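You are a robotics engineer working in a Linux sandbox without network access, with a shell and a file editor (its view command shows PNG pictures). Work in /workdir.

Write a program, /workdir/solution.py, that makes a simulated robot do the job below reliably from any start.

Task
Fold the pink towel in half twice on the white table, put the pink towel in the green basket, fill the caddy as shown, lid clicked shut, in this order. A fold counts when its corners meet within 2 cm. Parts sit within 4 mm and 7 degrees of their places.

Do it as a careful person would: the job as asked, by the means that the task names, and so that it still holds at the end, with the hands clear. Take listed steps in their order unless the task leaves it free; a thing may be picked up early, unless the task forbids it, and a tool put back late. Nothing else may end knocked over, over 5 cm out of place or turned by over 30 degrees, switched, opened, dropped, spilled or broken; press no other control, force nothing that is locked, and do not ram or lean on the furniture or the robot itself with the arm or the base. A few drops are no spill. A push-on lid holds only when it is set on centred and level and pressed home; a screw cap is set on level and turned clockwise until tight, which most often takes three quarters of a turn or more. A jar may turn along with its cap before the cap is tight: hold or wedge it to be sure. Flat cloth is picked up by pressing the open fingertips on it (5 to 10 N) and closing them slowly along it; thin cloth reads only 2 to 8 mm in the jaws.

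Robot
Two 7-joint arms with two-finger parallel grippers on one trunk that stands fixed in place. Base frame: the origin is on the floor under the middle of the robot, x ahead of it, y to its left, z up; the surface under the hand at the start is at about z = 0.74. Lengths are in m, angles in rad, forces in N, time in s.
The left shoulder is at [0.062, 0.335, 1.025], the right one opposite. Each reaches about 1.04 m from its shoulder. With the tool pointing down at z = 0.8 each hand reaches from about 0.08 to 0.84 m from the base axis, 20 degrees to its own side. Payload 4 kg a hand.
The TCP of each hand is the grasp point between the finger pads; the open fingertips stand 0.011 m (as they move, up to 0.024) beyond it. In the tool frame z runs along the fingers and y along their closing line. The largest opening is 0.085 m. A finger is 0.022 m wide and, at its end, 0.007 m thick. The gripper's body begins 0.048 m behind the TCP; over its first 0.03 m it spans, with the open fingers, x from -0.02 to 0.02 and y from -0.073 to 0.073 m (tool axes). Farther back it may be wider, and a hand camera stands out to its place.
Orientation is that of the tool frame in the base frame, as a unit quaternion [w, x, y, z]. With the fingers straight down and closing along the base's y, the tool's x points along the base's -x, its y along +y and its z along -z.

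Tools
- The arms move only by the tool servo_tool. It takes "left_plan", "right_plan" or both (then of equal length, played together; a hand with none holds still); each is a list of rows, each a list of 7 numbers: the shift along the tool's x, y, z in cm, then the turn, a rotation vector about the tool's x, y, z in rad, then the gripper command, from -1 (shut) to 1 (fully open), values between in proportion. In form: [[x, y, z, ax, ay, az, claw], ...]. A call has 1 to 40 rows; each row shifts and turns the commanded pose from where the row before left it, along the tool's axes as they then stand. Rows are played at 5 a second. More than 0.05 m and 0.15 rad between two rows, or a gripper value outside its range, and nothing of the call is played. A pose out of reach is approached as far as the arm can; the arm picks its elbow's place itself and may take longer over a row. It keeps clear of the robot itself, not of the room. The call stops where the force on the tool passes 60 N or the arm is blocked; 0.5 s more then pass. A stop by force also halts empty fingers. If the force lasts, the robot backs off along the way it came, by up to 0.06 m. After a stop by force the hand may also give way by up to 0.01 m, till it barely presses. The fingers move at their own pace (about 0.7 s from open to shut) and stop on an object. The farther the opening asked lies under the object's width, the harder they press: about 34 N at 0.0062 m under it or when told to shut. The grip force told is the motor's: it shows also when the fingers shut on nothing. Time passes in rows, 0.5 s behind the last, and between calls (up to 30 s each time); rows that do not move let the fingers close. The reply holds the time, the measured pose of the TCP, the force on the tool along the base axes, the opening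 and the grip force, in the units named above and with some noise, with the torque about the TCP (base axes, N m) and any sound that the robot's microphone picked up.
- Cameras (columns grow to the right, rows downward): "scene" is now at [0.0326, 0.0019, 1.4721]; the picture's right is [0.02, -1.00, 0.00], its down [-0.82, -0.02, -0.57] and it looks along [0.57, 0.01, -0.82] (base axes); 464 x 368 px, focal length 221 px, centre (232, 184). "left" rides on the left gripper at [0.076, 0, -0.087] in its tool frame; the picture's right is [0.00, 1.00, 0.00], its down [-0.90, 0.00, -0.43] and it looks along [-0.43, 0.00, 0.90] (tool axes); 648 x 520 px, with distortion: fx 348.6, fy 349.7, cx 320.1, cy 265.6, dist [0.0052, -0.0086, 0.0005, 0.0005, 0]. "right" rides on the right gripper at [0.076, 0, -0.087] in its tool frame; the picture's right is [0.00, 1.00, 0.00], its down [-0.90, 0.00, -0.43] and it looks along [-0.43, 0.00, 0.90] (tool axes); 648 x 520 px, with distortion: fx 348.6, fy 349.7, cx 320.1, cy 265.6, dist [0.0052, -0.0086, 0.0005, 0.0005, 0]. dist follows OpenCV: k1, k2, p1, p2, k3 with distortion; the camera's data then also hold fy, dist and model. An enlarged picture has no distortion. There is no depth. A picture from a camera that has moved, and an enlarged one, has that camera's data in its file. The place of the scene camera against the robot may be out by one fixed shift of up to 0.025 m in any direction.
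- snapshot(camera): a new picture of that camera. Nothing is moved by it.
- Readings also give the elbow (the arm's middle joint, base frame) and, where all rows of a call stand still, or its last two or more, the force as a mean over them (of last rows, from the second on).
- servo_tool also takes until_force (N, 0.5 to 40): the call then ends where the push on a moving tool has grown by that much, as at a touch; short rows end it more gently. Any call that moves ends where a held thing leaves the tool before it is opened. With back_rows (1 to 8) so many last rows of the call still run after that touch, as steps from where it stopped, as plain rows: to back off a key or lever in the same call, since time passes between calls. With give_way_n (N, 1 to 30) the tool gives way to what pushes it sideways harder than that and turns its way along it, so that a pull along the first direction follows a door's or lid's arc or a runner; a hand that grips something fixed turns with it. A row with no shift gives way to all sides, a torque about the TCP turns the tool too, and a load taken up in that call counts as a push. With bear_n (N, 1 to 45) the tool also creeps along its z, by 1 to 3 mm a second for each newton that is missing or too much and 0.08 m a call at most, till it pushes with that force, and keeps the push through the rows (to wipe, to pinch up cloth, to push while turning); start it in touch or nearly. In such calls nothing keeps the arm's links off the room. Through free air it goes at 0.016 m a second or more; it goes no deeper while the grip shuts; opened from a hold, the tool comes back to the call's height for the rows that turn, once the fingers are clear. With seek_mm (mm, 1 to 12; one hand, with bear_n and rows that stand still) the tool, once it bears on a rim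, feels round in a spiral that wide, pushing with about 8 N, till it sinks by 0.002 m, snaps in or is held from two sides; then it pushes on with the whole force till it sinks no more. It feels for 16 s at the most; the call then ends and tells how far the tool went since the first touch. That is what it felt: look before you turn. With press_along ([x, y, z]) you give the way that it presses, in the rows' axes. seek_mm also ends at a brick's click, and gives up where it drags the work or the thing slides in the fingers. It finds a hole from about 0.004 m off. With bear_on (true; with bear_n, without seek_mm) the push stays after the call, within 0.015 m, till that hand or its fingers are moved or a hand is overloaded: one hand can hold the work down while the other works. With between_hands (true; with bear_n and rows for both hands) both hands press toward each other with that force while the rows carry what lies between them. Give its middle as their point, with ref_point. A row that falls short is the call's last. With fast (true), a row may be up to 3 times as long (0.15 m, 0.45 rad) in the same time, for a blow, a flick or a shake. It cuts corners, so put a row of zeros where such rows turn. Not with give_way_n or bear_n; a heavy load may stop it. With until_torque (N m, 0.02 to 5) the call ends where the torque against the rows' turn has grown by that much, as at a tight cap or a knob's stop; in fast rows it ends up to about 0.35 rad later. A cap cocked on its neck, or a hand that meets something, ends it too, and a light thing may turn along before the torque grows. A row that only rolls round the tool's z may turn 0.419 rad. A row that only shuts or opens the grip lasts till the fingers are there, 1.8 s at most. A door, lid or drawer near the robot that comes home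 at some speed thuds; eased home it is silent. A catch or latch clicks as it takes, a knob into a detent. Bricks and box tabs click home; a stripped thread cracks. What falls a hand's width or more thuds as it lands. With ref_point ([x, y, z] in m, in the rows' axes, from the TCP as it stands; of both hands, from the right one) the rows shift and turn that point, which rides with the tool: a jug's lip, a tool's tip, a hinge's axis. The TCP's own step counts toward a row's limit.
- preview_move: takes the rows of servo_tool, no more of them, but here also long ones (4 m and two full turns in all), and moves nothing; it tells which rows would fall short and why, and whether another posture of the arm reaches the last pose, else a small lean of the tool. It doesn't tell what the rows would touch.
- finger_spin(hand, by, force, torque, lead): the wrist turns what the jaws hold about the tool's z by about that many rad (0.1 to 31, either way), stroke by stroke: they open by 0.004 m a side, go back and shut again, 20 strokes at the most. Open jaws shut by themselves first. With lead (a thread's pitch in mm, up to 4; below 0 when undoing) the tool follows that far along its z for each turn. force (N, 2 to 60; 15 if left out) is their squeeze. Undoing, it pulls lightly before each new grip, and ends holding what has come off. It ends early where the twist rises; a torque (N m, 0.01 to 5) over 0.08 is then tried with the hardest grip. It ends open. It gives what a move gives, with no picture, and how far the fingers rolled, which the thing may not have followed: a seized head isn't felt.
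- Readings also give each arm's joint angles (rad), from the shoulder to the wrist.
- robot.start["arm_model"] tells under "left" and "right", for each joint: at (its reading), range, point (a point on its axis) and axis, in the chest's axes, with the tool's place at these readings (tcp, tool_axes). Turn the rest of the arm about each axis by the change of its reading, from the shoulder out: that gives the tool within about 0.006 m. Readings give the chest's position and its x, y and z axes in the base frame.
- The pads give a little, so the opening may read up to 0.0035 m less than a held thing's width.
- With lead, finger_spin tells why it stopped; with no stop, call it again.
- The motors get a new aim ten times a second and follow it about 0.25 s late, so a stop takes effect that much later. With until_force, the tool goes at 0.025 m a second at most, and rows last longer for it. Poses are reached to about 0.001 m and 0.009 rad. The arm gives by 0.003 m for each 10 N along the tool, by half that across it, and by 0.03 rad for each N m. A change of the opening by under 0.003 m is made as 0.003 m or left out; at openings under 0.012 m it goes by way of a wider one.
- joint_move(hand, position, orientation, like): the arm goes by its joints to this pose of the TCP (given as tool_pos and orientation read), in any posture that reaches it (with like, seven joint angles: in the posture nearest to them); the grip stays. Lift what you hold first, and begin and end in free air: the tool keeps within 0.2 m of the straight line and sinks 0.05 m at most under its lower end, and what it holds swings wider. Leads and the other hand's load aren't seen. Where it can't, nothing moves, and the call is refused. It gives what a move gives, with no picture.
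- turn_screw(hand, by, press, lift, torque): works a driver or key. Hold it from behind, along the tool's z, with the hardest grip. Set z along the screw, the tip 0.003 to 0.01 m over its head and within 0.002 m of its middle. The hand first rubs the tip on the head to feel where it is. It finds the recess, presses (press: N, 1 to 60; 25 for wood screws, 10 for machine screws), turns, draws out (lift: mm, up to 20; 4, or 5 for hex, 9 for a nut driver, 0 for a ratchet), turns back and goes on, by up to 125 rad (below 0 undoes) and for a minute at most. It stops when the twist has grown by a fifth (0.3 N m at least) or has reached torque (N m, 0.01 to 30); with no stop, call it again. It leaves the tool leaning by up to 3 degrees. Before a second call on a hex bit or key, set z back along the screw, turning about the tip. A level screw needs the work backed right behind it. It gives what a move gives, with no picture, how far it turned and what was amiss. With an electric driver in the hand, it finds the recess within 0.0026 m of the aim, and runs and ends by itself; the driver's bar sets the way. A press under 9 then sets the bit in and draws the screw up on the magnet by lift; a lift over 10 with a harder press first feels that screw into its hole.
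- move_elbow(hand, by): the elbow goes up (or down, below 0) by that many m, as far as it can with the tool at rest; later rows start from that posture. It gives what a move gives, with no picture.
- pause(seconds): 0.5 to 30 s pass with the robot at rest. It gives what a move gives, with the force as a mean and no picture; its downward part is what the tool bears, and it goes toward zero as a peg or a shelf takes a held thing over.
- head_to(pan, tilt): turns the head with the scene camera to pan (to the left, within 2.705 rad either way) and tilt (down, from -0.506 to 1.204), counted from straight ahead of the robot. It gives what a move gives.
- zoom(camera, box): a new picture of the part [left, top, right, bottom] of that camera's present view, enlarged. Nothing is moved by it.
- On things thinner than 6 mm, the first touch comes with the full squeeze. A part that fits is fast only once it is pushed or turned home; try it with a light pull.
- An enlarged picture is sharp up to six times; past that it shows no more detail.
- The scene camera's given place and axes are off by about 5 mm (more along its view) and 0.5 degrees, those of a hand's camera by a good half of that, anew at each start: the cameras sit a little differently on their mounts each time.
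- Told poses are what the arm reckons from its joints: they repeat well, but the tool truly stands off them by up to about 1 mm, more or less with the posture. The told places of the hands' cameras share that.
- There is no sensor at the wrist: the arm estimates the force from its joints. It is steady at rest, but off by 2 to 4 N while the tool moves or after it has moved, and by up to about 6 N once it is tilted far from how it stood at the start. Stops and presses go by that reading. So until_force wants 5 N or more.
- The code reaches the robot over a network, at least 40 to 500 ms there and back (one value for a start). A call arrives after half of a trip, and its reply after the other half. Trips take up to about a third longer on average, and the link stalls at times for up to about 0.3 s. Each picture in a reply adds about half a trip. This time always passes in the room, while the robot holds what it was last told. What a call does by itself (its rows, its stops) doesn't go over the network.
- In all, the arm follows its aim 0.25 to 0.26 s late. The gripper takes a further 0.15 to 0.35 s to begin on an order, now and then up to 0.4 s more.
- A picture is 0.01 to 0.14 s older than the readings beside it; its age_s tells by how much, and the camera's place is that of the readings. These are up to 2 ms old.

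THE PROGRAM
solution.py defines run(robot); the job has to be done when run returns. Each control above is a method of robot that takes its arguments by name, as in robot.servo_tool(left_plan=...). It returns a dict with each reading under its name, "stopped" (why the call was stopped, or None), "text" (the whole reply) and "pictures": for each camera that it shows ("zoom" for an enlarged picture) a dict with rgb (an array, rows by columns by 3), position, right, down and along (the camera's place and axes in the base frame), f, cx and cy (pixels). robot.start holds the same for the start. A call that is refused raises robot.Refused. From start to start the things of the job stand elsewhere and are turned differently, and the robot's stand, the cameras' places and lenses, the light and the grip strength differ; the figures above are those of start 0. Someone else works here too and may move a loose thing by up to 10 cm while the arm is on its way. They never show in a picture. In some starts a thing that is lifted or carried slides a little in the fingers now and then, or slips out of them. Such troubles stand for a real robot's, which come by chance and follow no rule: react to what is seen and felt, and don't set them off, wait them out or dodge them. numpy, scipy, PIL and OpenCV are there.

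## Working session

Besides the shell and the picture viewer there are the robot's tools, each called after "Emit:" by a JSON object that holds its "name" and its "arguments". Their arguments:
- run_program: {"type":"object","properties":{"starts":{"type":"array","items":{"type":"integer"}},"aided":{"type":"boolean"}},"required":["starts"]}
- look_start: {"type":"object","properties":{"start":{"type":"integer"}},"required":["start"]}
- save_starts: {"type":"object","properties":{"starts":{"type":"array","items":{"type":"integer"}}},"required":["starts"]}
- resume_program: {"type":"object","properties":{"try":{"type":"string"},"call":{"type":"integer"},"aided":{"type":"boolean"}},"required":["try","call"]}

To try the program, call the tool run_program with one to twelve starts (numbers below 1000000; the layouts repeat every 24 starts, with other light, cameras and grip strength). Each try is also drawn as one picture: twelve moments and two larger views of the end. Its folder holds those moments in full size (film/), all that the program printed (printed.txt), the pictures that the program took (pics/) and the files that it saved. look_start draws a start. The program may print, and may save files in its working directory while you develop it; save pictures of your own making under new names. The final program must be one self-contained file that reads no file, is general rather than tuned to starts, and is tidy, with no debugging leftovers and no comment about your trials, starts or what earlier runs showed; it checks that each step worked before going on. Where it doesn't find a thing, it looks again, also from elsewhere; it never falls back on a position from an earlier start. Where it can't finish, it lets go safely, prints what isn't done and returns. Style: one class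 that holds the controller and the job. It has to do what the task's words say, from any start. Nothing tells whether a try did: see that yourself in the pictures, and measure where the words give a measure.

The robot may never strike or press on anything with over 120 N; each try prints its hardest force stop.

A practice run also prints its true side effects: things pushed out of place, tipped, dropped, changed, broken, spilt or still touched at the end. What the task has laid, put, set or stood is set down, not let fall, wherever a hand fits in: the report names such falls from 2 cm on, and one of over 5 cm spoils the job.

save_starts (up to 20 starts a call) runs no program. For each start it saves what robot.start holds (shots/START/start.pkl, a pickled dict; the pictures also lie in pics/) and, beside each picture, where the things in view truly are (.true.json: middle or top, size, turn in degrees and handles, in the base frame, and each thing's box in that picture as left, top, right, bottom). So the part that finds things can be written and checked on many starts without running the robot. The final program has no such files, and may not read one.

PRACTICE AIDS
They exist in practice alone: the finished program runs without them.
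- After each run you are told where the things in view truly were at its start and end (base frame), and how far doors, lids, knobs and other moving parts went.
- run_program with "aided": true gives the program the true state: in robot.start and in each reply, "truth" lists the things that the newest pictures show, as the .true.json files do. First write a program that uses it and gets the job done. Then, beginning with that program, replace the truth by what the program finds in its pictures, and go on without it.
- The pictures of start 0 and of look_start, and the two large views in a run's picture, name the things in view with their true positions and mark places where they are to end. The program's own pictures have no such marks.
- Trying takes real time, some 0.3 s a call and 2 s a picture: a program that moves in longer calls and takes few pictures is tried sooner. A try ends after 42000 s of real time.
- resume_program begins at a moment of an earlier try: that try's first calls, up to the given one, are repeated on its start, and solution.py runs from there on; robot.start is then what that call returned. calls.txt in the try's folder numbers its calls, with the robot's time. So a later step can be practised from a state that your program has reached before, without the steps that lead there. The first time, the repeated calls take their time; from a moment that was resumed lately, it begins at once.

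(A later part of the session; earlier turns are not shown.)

```bash
cd /workdir && ls src dev tmp && cat src/a_head.py src/b1_view.py src/b2_things.py
```

```text
dev:
build.sh
cl.py
cl2.py
dbg.py
e1.py
e2.py
e3.py
e4.py
e5.py
e6.py
e7.py
e8.py
e9.py
f1.py
f2.py
g1.py
g2.py
lib.py
mk.sh

src:
a_head.py
b1_view.py
b2_things.py
b3_see.py
b4_cloth.py
c_motion.py
d_look.py
e_towel.py

tmp:
a.png
b.png
crop.py
lib.py
m.png
mont.py
mounts.pkl
stats.py
t1.py
t2.py
t3.py
t4.py
t5.py
t6.py
truth.py
zone.py
"""Folds the pink towel twice, puts it into the green basket and fills the wash caddy."""
import math
from types import SimpleNamespace

import cv2
import numpy as np
from scipy import ndimage, optimize
from scipy.spatial.transform import Rotation

HANDS = ("left", "right")
OTHER = {"left": "right", "right": "left"}
SIDE = {"left": 1.0, "right": -1.0}
UP = np.array([0.0, 0.0, 1.0])

# The robot.
FULL_OPENING = 0.085
WRIST_TO_TCP = 0.3095
UPPER_ARM = 0.4208
FOREARM = 0.3143
WRIST_SPAN = (0.25, 0.715)
WRIST_BEND = 1.98
WRIST_ROLL = 2.85
CAMERA_PLACE = np.array([0.076, 0.0, -0.087])
TRAVEL_Z = 0.99


def unit(v):
    v = np.asarray(v, float)
    return v / max(np.linalg.norm(v), 1e-12)


def wrap(angle, period=2 * math.pi):
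    return (angle + period / 2) % period - period / 2


def heading(v):
    return math.atan2(v[1], v[0])


def way(angle):
    return np.array([math.cos(angle), math.sin(angle)])


def across(v):
    return np.array([-v[1], v[0]])


def at(xy, z):
    return np.array([xy[0], xy[1], z], float)


def turn(vector):
    return Rotation.from_rotvec(vector).as_matrix()


def turn_vector(matrix):
    return Rotation.from_matrix(matrix).as_rotvec()


def tool_axes(yaw, lean=(0.0, 0.0)):
    """A downward tool whose camera stands out towards yaw; lean swings the fingers that way (rad)."""
    return turn([lean[1], -lean[0], 0]) @ turn([0, 0, yaw]) @ np.diag([1.0, -1.0, -1.0])


def yaw_and_lean(axes):
    lean = unit(axes[:2, 2]) * math.acos(np.clip(-axes[2, 2], -1, 1))
    return heading((turn([-lean[1], lean[0], 0]) @ axes)[:, 0]), lean


def claw(opening):
    return float(np.clip(2 * opening / FULL_OPENING - 1, -1, 1))
def camera_axes(picture):
    return np.array([picture["right"], picture["down"], picture["along"]], float)


def lens(picture):
    matrix = np.array([[picture["f"], 0, picture["cx"]], [0, picture.get("fy", picture["f"]), picture["cy"]], [0, 0, 1]])
    return matrix, np.array(picture.get("dist", [0.0] * 5), float)


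def project(picture, points):
    """Pixels of points of the base frame; what lies behind the camera falls far outside the picture."""
    local = (np.asarray(points, float) - picture["position"]) @ camera_axes(picture).T
    matrix, (k1, k2, p1, p2, k3) = lens(picture)
    x, y = (np.clip(local[..., i] / np.maximum(local[..., 2], 1e-4), -2, 2) for i in (0, 1))
    r2 = x * x + y * y
    radial = 1 + r2 * (k1 + r2 * (k2 + r2 * k3))
    x, y = (x * radial + 2 * p1 * x * y + p2 * (r2 + 2 * x * x), y * radial + p1 * (r2 + 2 * y * y) + 2 * p2 * x * y)
    pixels = np.stack([x * matrix[0, 0] + matrix[0, 2], y * matrix[1, 1] + matrix[1, 2]], -1)
    pixels[(local[..., 2] < 0.01) | (r2 > 3)] = -1e4
    return pixels


def rays(picture, pixels):
    flat = cv2.undistortPoints(np.asarray(pixels, float).reshape(-1, 1, 2), *lens(picture)).reshape(-1, 2)
    return np.column_stack([flat, np.ones(len(flat))]) @ camera_axes(picture)


def on_plane(picture, pixels, z):
    lines = rays(picture, pixels)
    return picture["position"] + lines * ((z - picture["position"][2]) / np.minimum(lines[:, 2], -1e-3))[:, None]


def sample(image, pixels, outside=0):
    """The image's values at pixels (rows by columns by 2)."""
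    pixels = np.asarray(pixels, np.float32)
    return cv2.remap(image, pixels[..., 0], pixels[..., 1], cv2.INTER_LINEAR, borderValue=(outside,) * 3)


def loft(rings):
    """Points round a convex body, from rings of (height, half length, half width, corner radius)."""
    angles = np.radians([quarter + step for quarter in (0, 90, 180, 270) for step in (0, 15, 30, 45, 60, 75, 90)])
    signs = np.repeat([[1, 1], [-1, 1], [-1, -1], [1, -1]], 7, axis=0)
    return np.vstack([np.column_stack([signs * [x - r, y - r] + r * np.column_stack([np.cos(angles), np.sin(angles)]),
                                       np.full(len(angles), z)]) for z, x, y, r in rings])


def rounded_box(x, y, height, r):
    edge = [(0, r), (0.3 * r, 0.3 * r), (r, 0)]
    return loft([(z, x - inset, y - inset, r - inset) for rise, inset in edge for z in (rise, height - rise)])


def caddy_edges():
    """The edges of the caddy's top: points, the way from the top over the edge, and whether a hole lies there."""
    found = []
    for middle, half, hole in (((0, 0), CADDY[:2] / 2, 0), (PARTS["dish"].place, (0.0435, 0.0292), 0),
                               (PARTS["comb"].place, (0.0152, 0.0042), 1)):
        for side in (np.array([1, 0]), np.array([0, 1]), np.array([-1, 0]), np.array([0, -1])):
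            length = abs(across(side) @ half) - 0.002
            for s in np.linspace(-length, length, int(length / (0.0015 if hole else 0.003)) + 1):
                found.append([*(middle + side * half + s * across(side)), CADDY[2], *(-side if hole else side), hole])
    for key, radius in (("mug", 0.0266), ("tube", 0.0162), ("brush", 0.0081)):
        for angle in np.linspace(0, 2 * math.pi, 14 + int(700 * radius), endpoint=False):
            found.append([*(PARTS[key].place + radius * way(angle)), CADDY[2], *-way(angle), 1])
    found = np.array(found)
    return found[:, :3], np.column_stack([found[:, 3:5], np.zeros(len(found))]), found[:, 5] > 0


# Colours: the range of hue (degrees) and of saturation.
COLOURS = {"blue": (205, 226, 0.50, 2), "light blue": (172, 217, 0.17, 0.52), "yellow": (38, 66, 0.24, 2),
           "red": (-8, 10, 0.38, 2), "green": (95, 175, 0.22, 2), "brown": (7, 30, 0.22, 0.66),
           "orange": (14, 46, 0.36, 2), "pink": (-42, -7, 0.2, 0.7)}

# The parts in the leaflet's order, each in its own frame with the origin under its foot. pieces: convex bodies;
# core: points inside its coloured portion; cover: the share of its outline that has its colour; place: where it goes
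# in the caddy's frame; rim and seat: the heights over the table at which its foot goes in and comes to rest;
# grip: the height of the fingertips over its foot, and its width there; turns: the turns that leave it the same.
PARTS = {
    "dish": SimpleNamespace(
        name="soap dish", colour="blue", cover=1.0, turns=2, place=np.array([-0.0717, 0.0]),
        rim=0.036, seat=0.030, grip=0.0075, width=0.056,
        pieces=[np.vstack([rounded_box(0.0425, 0.028, 0.0135, 0.003), loft([(0.0195, 0.040, 0.0255, 0.001)])])],
        core=[(x, y, 0.012) for x in (-0.036, -0.012, 0.012, 0.036) for y in (-0.022, 0, 0.022)]),
    "soap": SimpleNamespace(
        name="soap", colour="yellow", cover=1.0, turns=2, place=np.array([-0.0717, 0.0]),
        rim=0.0495, seat=0.034, grip=0.0165, width=0.04,
        pieces=[rounded_box(0.034, 0.02, 0.027, 0.004)],
        core=[(x, y, 0.018) for x in (-0.029, 0, 0.029) for y in (-0.016, 0, 0.016)]),
    "lid": SimpleNamespace(
        name="lid", colour="light blue", cover=1.0, turns=2, place=np.array([-0.0717, 0.0]),
        rim=0.0495, seat=0.044, grip=0.004, width=0.056,
        pieces=[rounded_box(0.0425, 0.028, 0.023, 0.003)],
        core=[(x, y, 0.018) for x in (-0.037, -0.012, 0.012, 0.037) for y in (-0.023, 0, 0.023)]),
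    "mug": SimpleNamespace(
        name="mug", colour="red", cover=1.0, turns=0, place=np.array([0.0092, 0.0]),
        rim=0.036, seat=0.006, grip=0.055, width=0.056,
        pieces=[loft([(z, r, r, r) for z, r in ((0, 0.022), (0.003, 0.0245), (0.088, 0.0285))])],
        core=[(*(0.021 * way(k * math.pi / 3)), z) for k in range(6) for z in (0.012, 0.078)]),
    "tube": SimpleNamespace(
        name="toothpaste", colour="green", cover=0.3, turns=2, place=np.array([0.0642, 0.0]),
        rim=0.036, seat=0.006, grip=0.092, width=0.011,
        pieces=[loft([(0, 0.0135, 0.0118, 0.011), (0.002, 0.015, 0.0132, 0.0125), (0.022, 0.015, 0.0132, 0.0125),
                      (0.043, 0.016, 0.0122, 0.0122), (0.061, 0.0175, 0.0104, 0.0104), (0.124, 0.0225, 0.001, 0.001)])],
        core=[(*(0.011 * way(k * math.pi / 2)), z) for k in range(4) for z in (0.008, 0.052)]
        + [(x, 0, 0.121) for x in (-0.018, -0.006, 0.006, 0.018)]),
    "comb": SimpleNamespace(
        name="comb", colour="brown", cover=0.8, turns=1, place=np.array([0.103, 0.020]),
        rim=0.036, seat=0.006, grip=0.117, width=0.006,
        pieces=[rounded_box(0.014, 0.003, 0.15, 0.002)],
        core=[(x, 0, z) for x in (-0.01, 0, 0.01) for z in (0.045, 0.08, 0.11, 0.143)]),
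    "brush": SimpleNamespace(
        name="toothbrush", colour="orange", cover=0.9, turns=1, place=np.array([0.1033, -0.018]),
        rim=0.036, seat=0.006, grip=0.146, width=0.011,
        pieces=[loft([(z, r, r, r) for z, r in ((0, 0.004), (0.004, 0.0065), (0.092, 0.0065), (0.126, 0.0028))]),
                loft([(z, 0.0028, 0.0028, 0.0028) for z in (0.126, 0.151)]),
                rounded_box(0.0054, 0.0028, 0.027, 0.002) + [0, 0, 0.151]],
        core=[(0, 0, z) for z in (0.05, 0.065, 0.08, 0.095, 0.11, 0.13, 0.145)]),
}
TABLE_Z = 0.74
TRAY_Z = 0.744
TRAY = np.array([0.24, 0.30])
DISH_ON_TRAY = np.array([-0.054, -0.095])
RIM_Z = 0.78
CLOTH_Z = 0.744
TOWEL = np.array([0.34, 0.255])
CADDY = np.array([0.248, 0.078, 0.036])
CADDY_EDGES = caddy_edges()


# Ways to take a corner of the towel: how far from its tip, with what opening, how deep and how leant the fingers
# come down, and the height at which its outline lies.
GRABS = {
    "first": SimpleNamespace(bite=0.02, width=0.045, depth=0.7405, level=CLOTH_Z, leans={"left": 0.0}),
    "top": SimpleNamespace(bite=0.0, width=0.05, depth=0.745, level=CLOTH_Z, leans={"left": 0.0}),
    "single": SimpleNamespace(bite=0.016, width=0.058, depth=0.738, level=CLOTH_Z, leans={"left": 0.15, "right": 0.15}),
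    "double": SimpleNamespace(bite=0.019, width=0.068, depth=0.738, level=0.747, leans={"left": 0.0, "right": 0.3}),
    "stack": SimpleNamespace(bite=0.024, width=0.08, depth=0.738, level=0.752, leans={"left": 0.3}),
}
HELD_GAP = 0.0013
FOLD_INSET = 0.01
SPRING_LENGTH = 0.058
```

```bash
cd /workdir && cat src/b3_see.py src/b4_cloth.py
```

```text
def remounted(picture, mount):
    """The picture with its camera shifted and turned, in the camera's own axes."""
    axes = camera_axes(picture)
    right, down, along = turn(mount[3:]) @ axes
    return {**picture, "position": picture["position"] + mount[:3] @ axes, "right": right, "down": down, "along": along}


def prepared(picture):
    """The picture, smoothed and with the light's colour taken out, and with nothing hidden yet."""
    raw = cv2.GaussianBlur(picture["rgb"].astype(np.float32), (0, 0), 0.8)
    some = raw[::4, ::4].reshape(-1, 3)
    grey = some[(some.max(1) > 70) & (some.max(1) < 250) & (some.min(1) > 0.68 * some.max(1))]
    cast = np.median(grey / grey.mean(1, keepdims=True), 0) if len(grey) > 100 else np.ones(3)
    burnt = np.clip((raw - 235) / 18, 0, 1)
    balanced = np.minimum(raw / cast + burnt * np.maximum(raw - raw / cast, 0), 255).astype(np.float32)
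    return {**picture, "position": np.array(picture["position"], float), "smooth": raw, "tints": {},
            "hsv": cv2.cvtColor(balanced / 255, cv2.COLOR_RGB2HSV), "open": np.ones(raw.shape[:2], np.float32)}


def tint(picture, colour):
    """How surely each pixel has a colour, from 0 to 1."""
    if colour not in picture["tints"]:
        first, last, palest, deepest = COLOURS[colour]
        hue, saturation, value = np.moveaxis(picture["hsv"], 2, 0)
        off = np.abs(wrap(hue - (first + last) / 2, 360)) - (last - first) / 2
        palest = palest * (1 - 0.55 * np.clip((value - 0.94) / 0.05, 0, 1))
        margin = np.minimum.reduce([-off / 5, (saturation - palest) / 0.08, (deepest - saturation) / 0.08,
                                    (saturation * value - 0.035) / 0.03])
        picture["tints"][colour] = np.clip(0.5 + margin, 0, 1).astype(np.float32)
    return picture["tints"][colour]


def placed(pose, points):
    return pose[0] + np.asarray(points, float) @ pose[1].T


def standing(xy, z, yaw):
    return at(xy, z), turn([0, 0, yaw])


def shadow(picture, bodies, margin=0):
    """The pixels that convex bodies (points of the base frame) cover."""
    mask = np.zeros(picture["open"].shape, np.uint8)
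    for body in bodies:
        pixels = project(picture, body)
        pixels = pixels[pixels[:, 0] > -5000]
        if len(pixels) > 2:
            hull = cv2.convexHull(np.round(pixels * 8).astype(np.int32))
            cv2.fillConvexPoly(mask, hull, 1, shift=3)
            if margin:
                cv2.polylines(mask, [hull], True, 1, 2 * margin, shift=3)
    return mask > 0


def hidden(picture, bodies, margin=4):
    return {**picture, "open": picture["open"] * ~shadow(picture, bodies, margin)}


def fingertip(opening):
    """How far the fingertips stand beyond the TCP."""
    return 0.011 + 0.92 * (math.sqrt(0.05714 ** 2 - (opening / 2 - 0.0049) ** 2) - 0.04304)


def block(xs, ys, zs):
    return np.array([(x, y, z) for x in xs for y in ys for z in zs], float)


def fingers(opening):
    """The gripper as convex bodies in the tool frame."""
    inner, tip = opening / 2, fingertip(opening)
    bodies = [block((-0.02, 0.02), (-0.04, 0.04), (-0.11, -0.069))]
    for side in (1, -1):
        bodies.append(block((-0.0115, 0.0115), (side * inner, side * (inner + 0.0145)), (tip - 0.04, tip)))
        bodies.append(np.vstack([block((-0.014, 0.014), (side * inner, side * (inner + 0.03)), [tip - 0.045]),
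                                 block((-0.02, 0.02), (side * 0.006, side * 0.075), [-0.085]),
                                 block((-0.014, 0.014), [side * (inner + 0.038)], [tip - 0.07])]))
    return bodies


def lattice(middle, half, cell):
    """The points of a level grid; its first index runs along x."""
    steps = [np.arange(-h, h + cell / 2, cell) for h in np.broadcast_to(half, 2)]
    return np.stack(np.meshgrid(middle[0] + steps[0], middle[1] + steps[1], indexing="ij"), -1)


def laid_out(picture, image, grid, z):
    """An image's values where the grid's points lie at a height."""
    return sample(image, project(picture, np.dstack([grid, np.full(grid.shape[:2], z)])))


def best_votes(grid, yaws, ballots, count):
    """The best places and yaws; ballots(yaw) gives maps over the grid, each with the offset at which it is read."""
    cell = grid[1, 0, 0] - grid[0, 0, 0]
    rows, columns = grid.shape[:2]
    best, best_yaw = np.full((rows, columns), -np.inf), np.zeros((rows, columns))
    for yaw in yaws:
        total = np.zeros((rows, columns), np.float32)
        for image, offset in ballots(yaw):
            i, j = (int(round(v / cell)) for v in offset[:2])
            if abs(i) < rows and abs(j) < columns:
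                total[max(-i, 0):rows - max(i, 0), max(-j, 0):columns - max(j, 0)] += \
                    image[max(i, 0):rows - max(-i, 0), max(j, 0):columns - max(-j, 0)]
        best_yaw[total > best] = yaw
        best = np.maximum(best, total)
    found = []
    for _ in range(count):
        peak = np.unravel_index(np.argmax(cv2.GaussianBlur(best, (0, 0), 0.6)), best.shape)
        found.append((grid[peak], best_yaw[peak], best[peak]))
        best = np.where(np.linalg.norm(grid - grid[peak], axis=2) < 0.025, 0, best)
    return found


def strongest_steps(picture, pixels, normals, reach, weigh):
    """For each pixel, how far along its normal the picture has an edge, and whether it has one at all."""
    steps = np.arange(-reach - 3, reach + 3.1, 0.5)
    lines = pixels[:, None] + steps[:, None] * normals[:, None]
    values = sample(picture["smooth"], lines)
    slope = np.linalg.norm(np.gradient(values, axis=1), axis=2)
    seen = ndimage.minimum_filter1d(sample(picture["open"], lines), 9, axis=1) > 0.99
    score = weigh(lines, values, slope) * seen * (slope >= ndimage.maximum_filter1d(slope, 3, axis=1))
    peak = 6 + np.argmax((score * np.exp(-0.7 * (steps / reach) ** 2))[:, 6:-6], axis=1)
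    index = np.arange(len(pixels))
    before, here, after = (slope[index, peak + k] for k in (-1, 0, 1))
    fraction = np.clip((after - before) / np.maximum(2 * (2 * here - before - after), 1e-6), -0.5, 0.5)
    return steps[peak] + 0.5 * fraction, score[index, peak] > 1, seen[:, len(steps) // 2]


def part_matches(part, picture, pose, reach):
    """Points on the part's outline, their normals in the picture, and where the picture has that edge."""
    points, normals = [], []
    for piece in part.pieces:
        pixels = project(picture, placed(pose, piece))
        ring = cv2.convexHull(pixels.astype(np.float32), returnPoints=False)[:, 0]
        sides = np.roll(pixels[ring], -1, 0) - pixels[ring]
        lengths = np.linalg.norm(sides, axis=1)
        ends = np.cumsum(lengths)
        along = np.linspace(0, ends[-1], int(np.clip(ends[-1] / 4, 12, 160)), endpoint=False)
        side = np.minimum(np.searchsorted(ends, along, side="right"), len(ring) - 1)
        share = ((ends[side] - along) / np.maximum(lengths[side], 1e-6))[:, None]
        points.append(share * piece[ring[side]] + (1 - share) * piece[np.roll(ring, -1)[side]])
        normals.append(sides[side, ::-1] * [1, -1] / np.maximum(lengths[side, None], 1e-6))
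    points, normals = np.vstack(points), np.vstack(normals)
    pixels = project(picture, placed(pose, points))

    def weigh(lines, values, slope):
        own = sample(tint(picture, part.colour), lines)
        return slope * np.clip(np.roll(own, 4, 1) - np.roll(own, -5, 1) - 0.25, 0, 1)

    off, found, seen = strongest_steps(picture, pixels, normals, reach, weigh)
    return points, normals, pixels + off[:, None] * normals, found, seen


def caddy_matches(picture, pose, reach):
    """Points on the edges of the caddy's top, their normals in the picture, and where the picture has that edge."""
    points, ways, hole = CADDY_EDGES
    pixels = project(picture, placed(pose, points))
    sides = project(picture, placed(pose, points + 0.001 * np.cross(UP, ways))) - pixels
    normals = sides[:, ::-1] * [-1, 1] / np.maximum(np.linalg.norm(sides, axis=1, keepdims=True), 1e-6)

    def weigh(lines, values, slope):
        light = np.log(values.mean(2) + 20)
        fall = np.roll(light, 2, 1) - np.roll(light, -2, 1)
        _, saturation, value = np.moveaxis(sample(picture["hsv"], lines), 2, 0)
        plain = ndimage.maximum_filter1d(saturation * np.minimum(value / 0.4, 1), 11, axis=1) < 0.3
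        return plain * np.sqrt(np.clip(np.where(hole[:, None], fall, np.abs(fall)) / 0.03, 0, 9))

    off, found, seen = strongest_steps(picture, pixels, normals, reach, weigh)
    return points, normals, pixels + off[:, None] * normals, found, seen


def fitted(pictures, matches, pose, doubt, pivot=None, mount_doubt=(0,) * 6, reaches=(10, 6, 3, 3)):
    """Moves a body till its edges lie on those of the pictures.

    doubt is how far the body may be off in each of three shifts and three turns about the pivot (a pose), and
    mount_doubt the same for the camera on its mount. Gives the pose, the mount, the share of the edge points in
    view that fit, and their number.
    """
    centre, frame = pivot or (pose[0], np.eye(3))
    doubt = np.array([*doubt, *mount_doubt], float)
    free = doubt > 0

    def guess(values):
        change = np.zeros(12)
        change[free] = values * doubt[free]
        swing = turn(frame @ change[3:6])
        return ((centre + frame @ change[:3] + swing @ (pose[0] - centre), swing @ pose[1]), change[6:],
                [remounted(picture, change[6:]) for picture in pictures] if free[6:].any() else pictures)

    def misses(values, edges):
        moved, _, views = guess(values)
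        return np.concatenate([np.sum((project(view, placed(moved, points[found])) - pixels[found]) * normals[found], 1)
                               for view, (points, normals, pixels, found, _) in zip(views, edges)])

    values = np.zeros(free.sum())
    for reach in reaches:
        moved, _, views = guess(values)
        edges = [matches(view, moved, reach) for view in views]
        for _ in range(4):
            miss = misses(values, edges)
            slopes = np.column_stack([(misses(values + 0.01 * step, edges) - miss) / 0.01 for step in np.eye(len(values))])
            weighted = slopes.T * 0.5 / (1 + (miss / (0.25 * reach)) ** 2)
            values = values - np.linalg.solve(weighted @ slopes + np.eye(len(values)), weighted @ miss + values)
    good = int(np.sum(np.abs(misses(values, edges)) < 1.3))
    return (*guess(values)[:2], good / max(sum(edge[4].sum() for edge in edges), 1), good)


def part_fit(part, pictures, pose, doubt, **options):
    return fitted(pictures, lambda *arguments: part_matches(part, *arguments), pose, doubt, **options)


def likeness(part, pictures, pose):
    """How much more of the part's colour lies within its outline than just outside of it, from 0 to about 1."""
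    inside, outside, area, rim = 0.0, 0.0, 0.0, 0.0
    for picture in pictures:
        bodies = [placed(pose, piece) for piece in part.pieces]
        body = shadow(picture, bodies) * picture["open"]
        ring = (shadow(picture, bodies, 7) & ~shadow(picture, bodies, 2)) * picture["open"]
        own = tint(picture, part.colour)
        inside, outside = inside + np.sum(body * own), outside + np.sum(ring * own)
        area, rim = area + body.sum(), rim + ring.sum()
    return min(inside / max(area, 150) / part.cover, 1.1) - 2 * outside / max(rim, 1)


def find_part(part, pictures, middle, half, foot=TRAY_Z, rest=np.eye(3)):
    """The pose of a part that stands (or rests as given) near a place, and how well the pictures bear it out."""
    grid = lattice(middle, half, 0.003)
    core = np.array(part.core) @ rest.T
    maps = {}
    for z in np.unique(core[:, 2].round(3)):
        seen = sum(laid_out(picture, picture["open"], grid, foot + z) for picture in pictures)
        own = sum(laid_out(picture, tint(picture, part.colour) * picture["open"], grid, foot + z) for picture in pictures)
        maps[z] = cv2.GaussianBlur((own / (seen + 0.3)).astype(np.float32), (0, 0), 0.7)
    span = 2 * math.pi if rest[2, 2] < 0.5 else math.pi * (part.turns > 0 and part is not PARTS["brush"])

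    def ballots(yaw):
        return [(maps[point[2].round(3)], point) for point in core @ turn([0, 0, yaw]).T]

    sway = 0.02 if part.turns == 1 else 0.0
    found = [(None, 0.0)]
    for xy, yaw, votes in best_votes(grid, np.arange(0, span + 0.01, math.pi / 18), ballots, 4):
        if votes > 0.15 * len(core):
            pose = part_fit(part, pictures, (at(xy, foot), turn([0, 0, yaw]) @ rest),
                            (0.004, 0.004, 0.002, sway, sway, 0.2 * (span > 0)), reaches=(8, 5, 3))[0]
            found.append((pose, likeness(part, pictures, pose)))
    return max(found, key=lambda candidate: candidate[1])


def find_caddy(pictures, middle, half, filled=()):
    """The pose of the caddy near a place, the share of its edge points in view that fit, and their number."""
    grid = lattice(middle, np.add(half, 0.13), 0.0025)
    falls = np.zeros((16, *grid.shape[:2]), np.float32)
    for picture in pictures:
        light = cv2.GaussianBlur(laid_out(picture, np.log(picture["smooth"].mean(2) + 20), grid, TABLE_Z + CADDY[2]),
                                 (0, 0), 0.6)
        plain = picture["open"] * (picture["hsv"][..., 1] * np.minimum(picture["hsv"][..., 2] / 0.4, 1) < 0.3)
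        plain = cv2.erode(laid_out(picture, plain.astype(np.float32), grid, TABLE_Z + CADDY[2]), np.ones((3, 3))) > 0.9
        along_x, along_y = np.gradient(-light)
        strength = plain * np.minimum(np.hypot(along_x, along_y) / 0.05, 1)
        for k in range(16):
            falls[k] += strength * np.maximum(np.cos(np.arctan2(along_y, along_x) - k * math.pi / 8), 0) ** 8
    falls = np.array([cv2.dilate(fall, np.ones((3, 3))) for fall in falls / len(pictures)])
    either = 0.5 * np.maximum(falls, np.roll(falls, 8, 0))
    contents = [(8 * np.mean([laid_out(picture, tint(picture, part.colour), grid, TABLE_Z + part.seat + z)
                              for picture in pictures], 0) / len(part.core), at(part.place, 0) + [x, y, 0])
                for part in (PARTS[key] for key in filled) for x, y, z in part.core]
    points, ways, hole = (values[::2] for values in CADDY_EDGES)

    def ballots(yaw):
        swing = turn([0, 0, yaw])
        bins = np.round((np.arctan2(ways[:, 1], ways[:, 0]) + yaw) * 8 / math.pi).astype(int) % 16
        return ([((falls if deep else either)[k], swing @ point) for point, k, deep in zip(points, bins, hole)]
                + [(image, swing @ point) for image, point in contents])

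    found = []
    for xy, yaw, _ in best_votes(grid, np.radians(np.arange(0, 360, 3)), ballots, 3):
        pose = standing(xy, TABLE_Z, yaw)
        found.append(caddy_fit(pictures, pose, filled))
    return max(found, key=lambda candidate: candidate[1] * candidate[2])


def seated(part, caddy):
    return placed(caddy, at(part.place, part.seat)), caddy[1]


def caddy_fit(pictures, pose, filled=(), reaches=(8, 5, 3, 3)):
    contents = [placed(seated(PARTS[key], pose), piece) for key in filled for piece in PARTS[key].pieces]
    pose, _, share, count = fitted([hidden(picture, contents) for picture in pictures], caddy_matches, pose,
                                   (0.005, 0.005, 0.0015, 0, 0, 0.05), reaches=reaches)
    return pose, share, count


def patches(picture, colour, middle, half, z, cell=0.001):
    """The outlines of a colour's patches on a level, largest first, each with whether its points are true edges."""
    grid = lattice(middle, half, cell)
    mask = cv2.GaussianBlur(laid_out(picture, tint(picture, colour), grid, z), (0, 0), 0.001 / cell) > 0.5
    seen = cv2.erode(np.uint8(laid_out(picture, picture["open"], grid, z) > 0.99), np.ones((5, 5)), borderValue=0)
    disc = cv2.getStructuringElement(cv2.MORPH_ELLIPSE, (int(0.004 / cell) | 1,) * 2)
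    mask = cv2.morphologyEx(cv2.morphologyEx(np.uint8(mask), cv2.MORPH_CLOSE, disc), cv2.MORPH_OPEN, disc)
    rings = sorted(cv2.findContours(mask, cv2.RETR_EXTERNAL, cv2.CHAIN_APPROX_NONE)[0], key=cv2.contourArea, reverse=True)
    return [(grid[ring[:, 0, 1], ring[:, 0, 0]], seen[ring[:, 0, 1], ring[:, 0, 0]] > 0)
            for ring in rings if cv2.contourArea(ring) * cell ** 2 > 0.001]


def area(outline):
    return cv2.contourArea(np.float32(outline))


def bounding_box(outline):
    """The middle of the smallest rectangle round an outline, its size along about x and about y, and its yaw."""
    corners = cv2.boxPoints(cv2.minAreaRect(np.float32(outline * 1000))) / 1000
    yaw = wrap(heading(corners[1] - corners[0]), math.pi / 2)
    return corners.mean(0).astype(float), np.ptp(corners @ turn([0, 0, yaw])[:2, :2], axis=0), yaw


def corners_of(outline, seen, arm=0.036):
    """An outline's outer corners: the tip, the way inward, the angle, and how far its sides are from straight."""
    run = np.concatenate([[0], np.cumsum(np.linalg.norm(np.diff(outline[::3], axis=0), axis=1))])
    along = np.arange(0, run[-1], 0.002)
    points = np.column_stack([np.interp(along, run, values) for values in outline[::3].T])
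    seen = np.interp(along, run, seen[::3]) > 0.99
    count = int(arm / 0.002)
    before, after = np.roll(points, count, 0) - points, np.roll(points, -count, 0) - points
    sense = np.sign(cv2.contourArea(np.float32(points), True))
    angles = np.arctan2(sense * (after[:, 0] * before[:, 1] - after[:, 1] * before[:, 0]),
                        np.sum(before * after, 1)) % (2 * math.pi)
    found = []
    for i in np.flatnonzero((angles <= ndimage.minimum_filter1d(angles, count | 1, mode="wrap")) & (angles < 2.4)):
        if not seen[(i + np.arange(-count * 2 // 3, count * 2 // 3)) % len(points)].all():
            continue
        sides = [points[(i + k * np.arange(3, count + 1)) % len(points)] for k in (-1, 1)]
        middles = [side.mean(0) for side in sides]
        ways = [np.linalg.svd(side - middle)[2][0] for side, middle in zip(sides, middles)]
        ways = [line * np.sign(line @ (middle - points[i])) for line, middle in zip(ways, middles)]
        tip = middles[0] + ways[0] * np.linalg.lstsq(np.column_stack([ways[0], -ways[1]]), middles[1] - middles[0],
                                                     rcond=None)[0][0]
        blunt = np.linalg.norm(tip - points[i])
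        found.append(SimpleNamespace(
            tip=points[i] + unit(tip - points[i]) * min(blunt, 0.004), inward=unit(ways[0] + ways[1]),
            angle=math.acos(np.clip(ways[0] @ ways[1], -1, 1)),
            flaw=max(np.std((side - middle) @ across(line)) for side, middle, line in zip(sides, middles, ways))
            + 0.2 * max(blunt - 0.004, 0)))
    return found


def towel_in(picture, middle, half, z=CLOTH_Z):
    """The towel's outline near a place and its corners."""
    found = patches(picture, "pink", middle, half, z)
    found = [patch for patch in found if area(patch[0]) > 0.2 * area(found[0][0])]
    return (found[0][0] if found else None), [corner for patch in found for corner in corners_of(*patch)]
```

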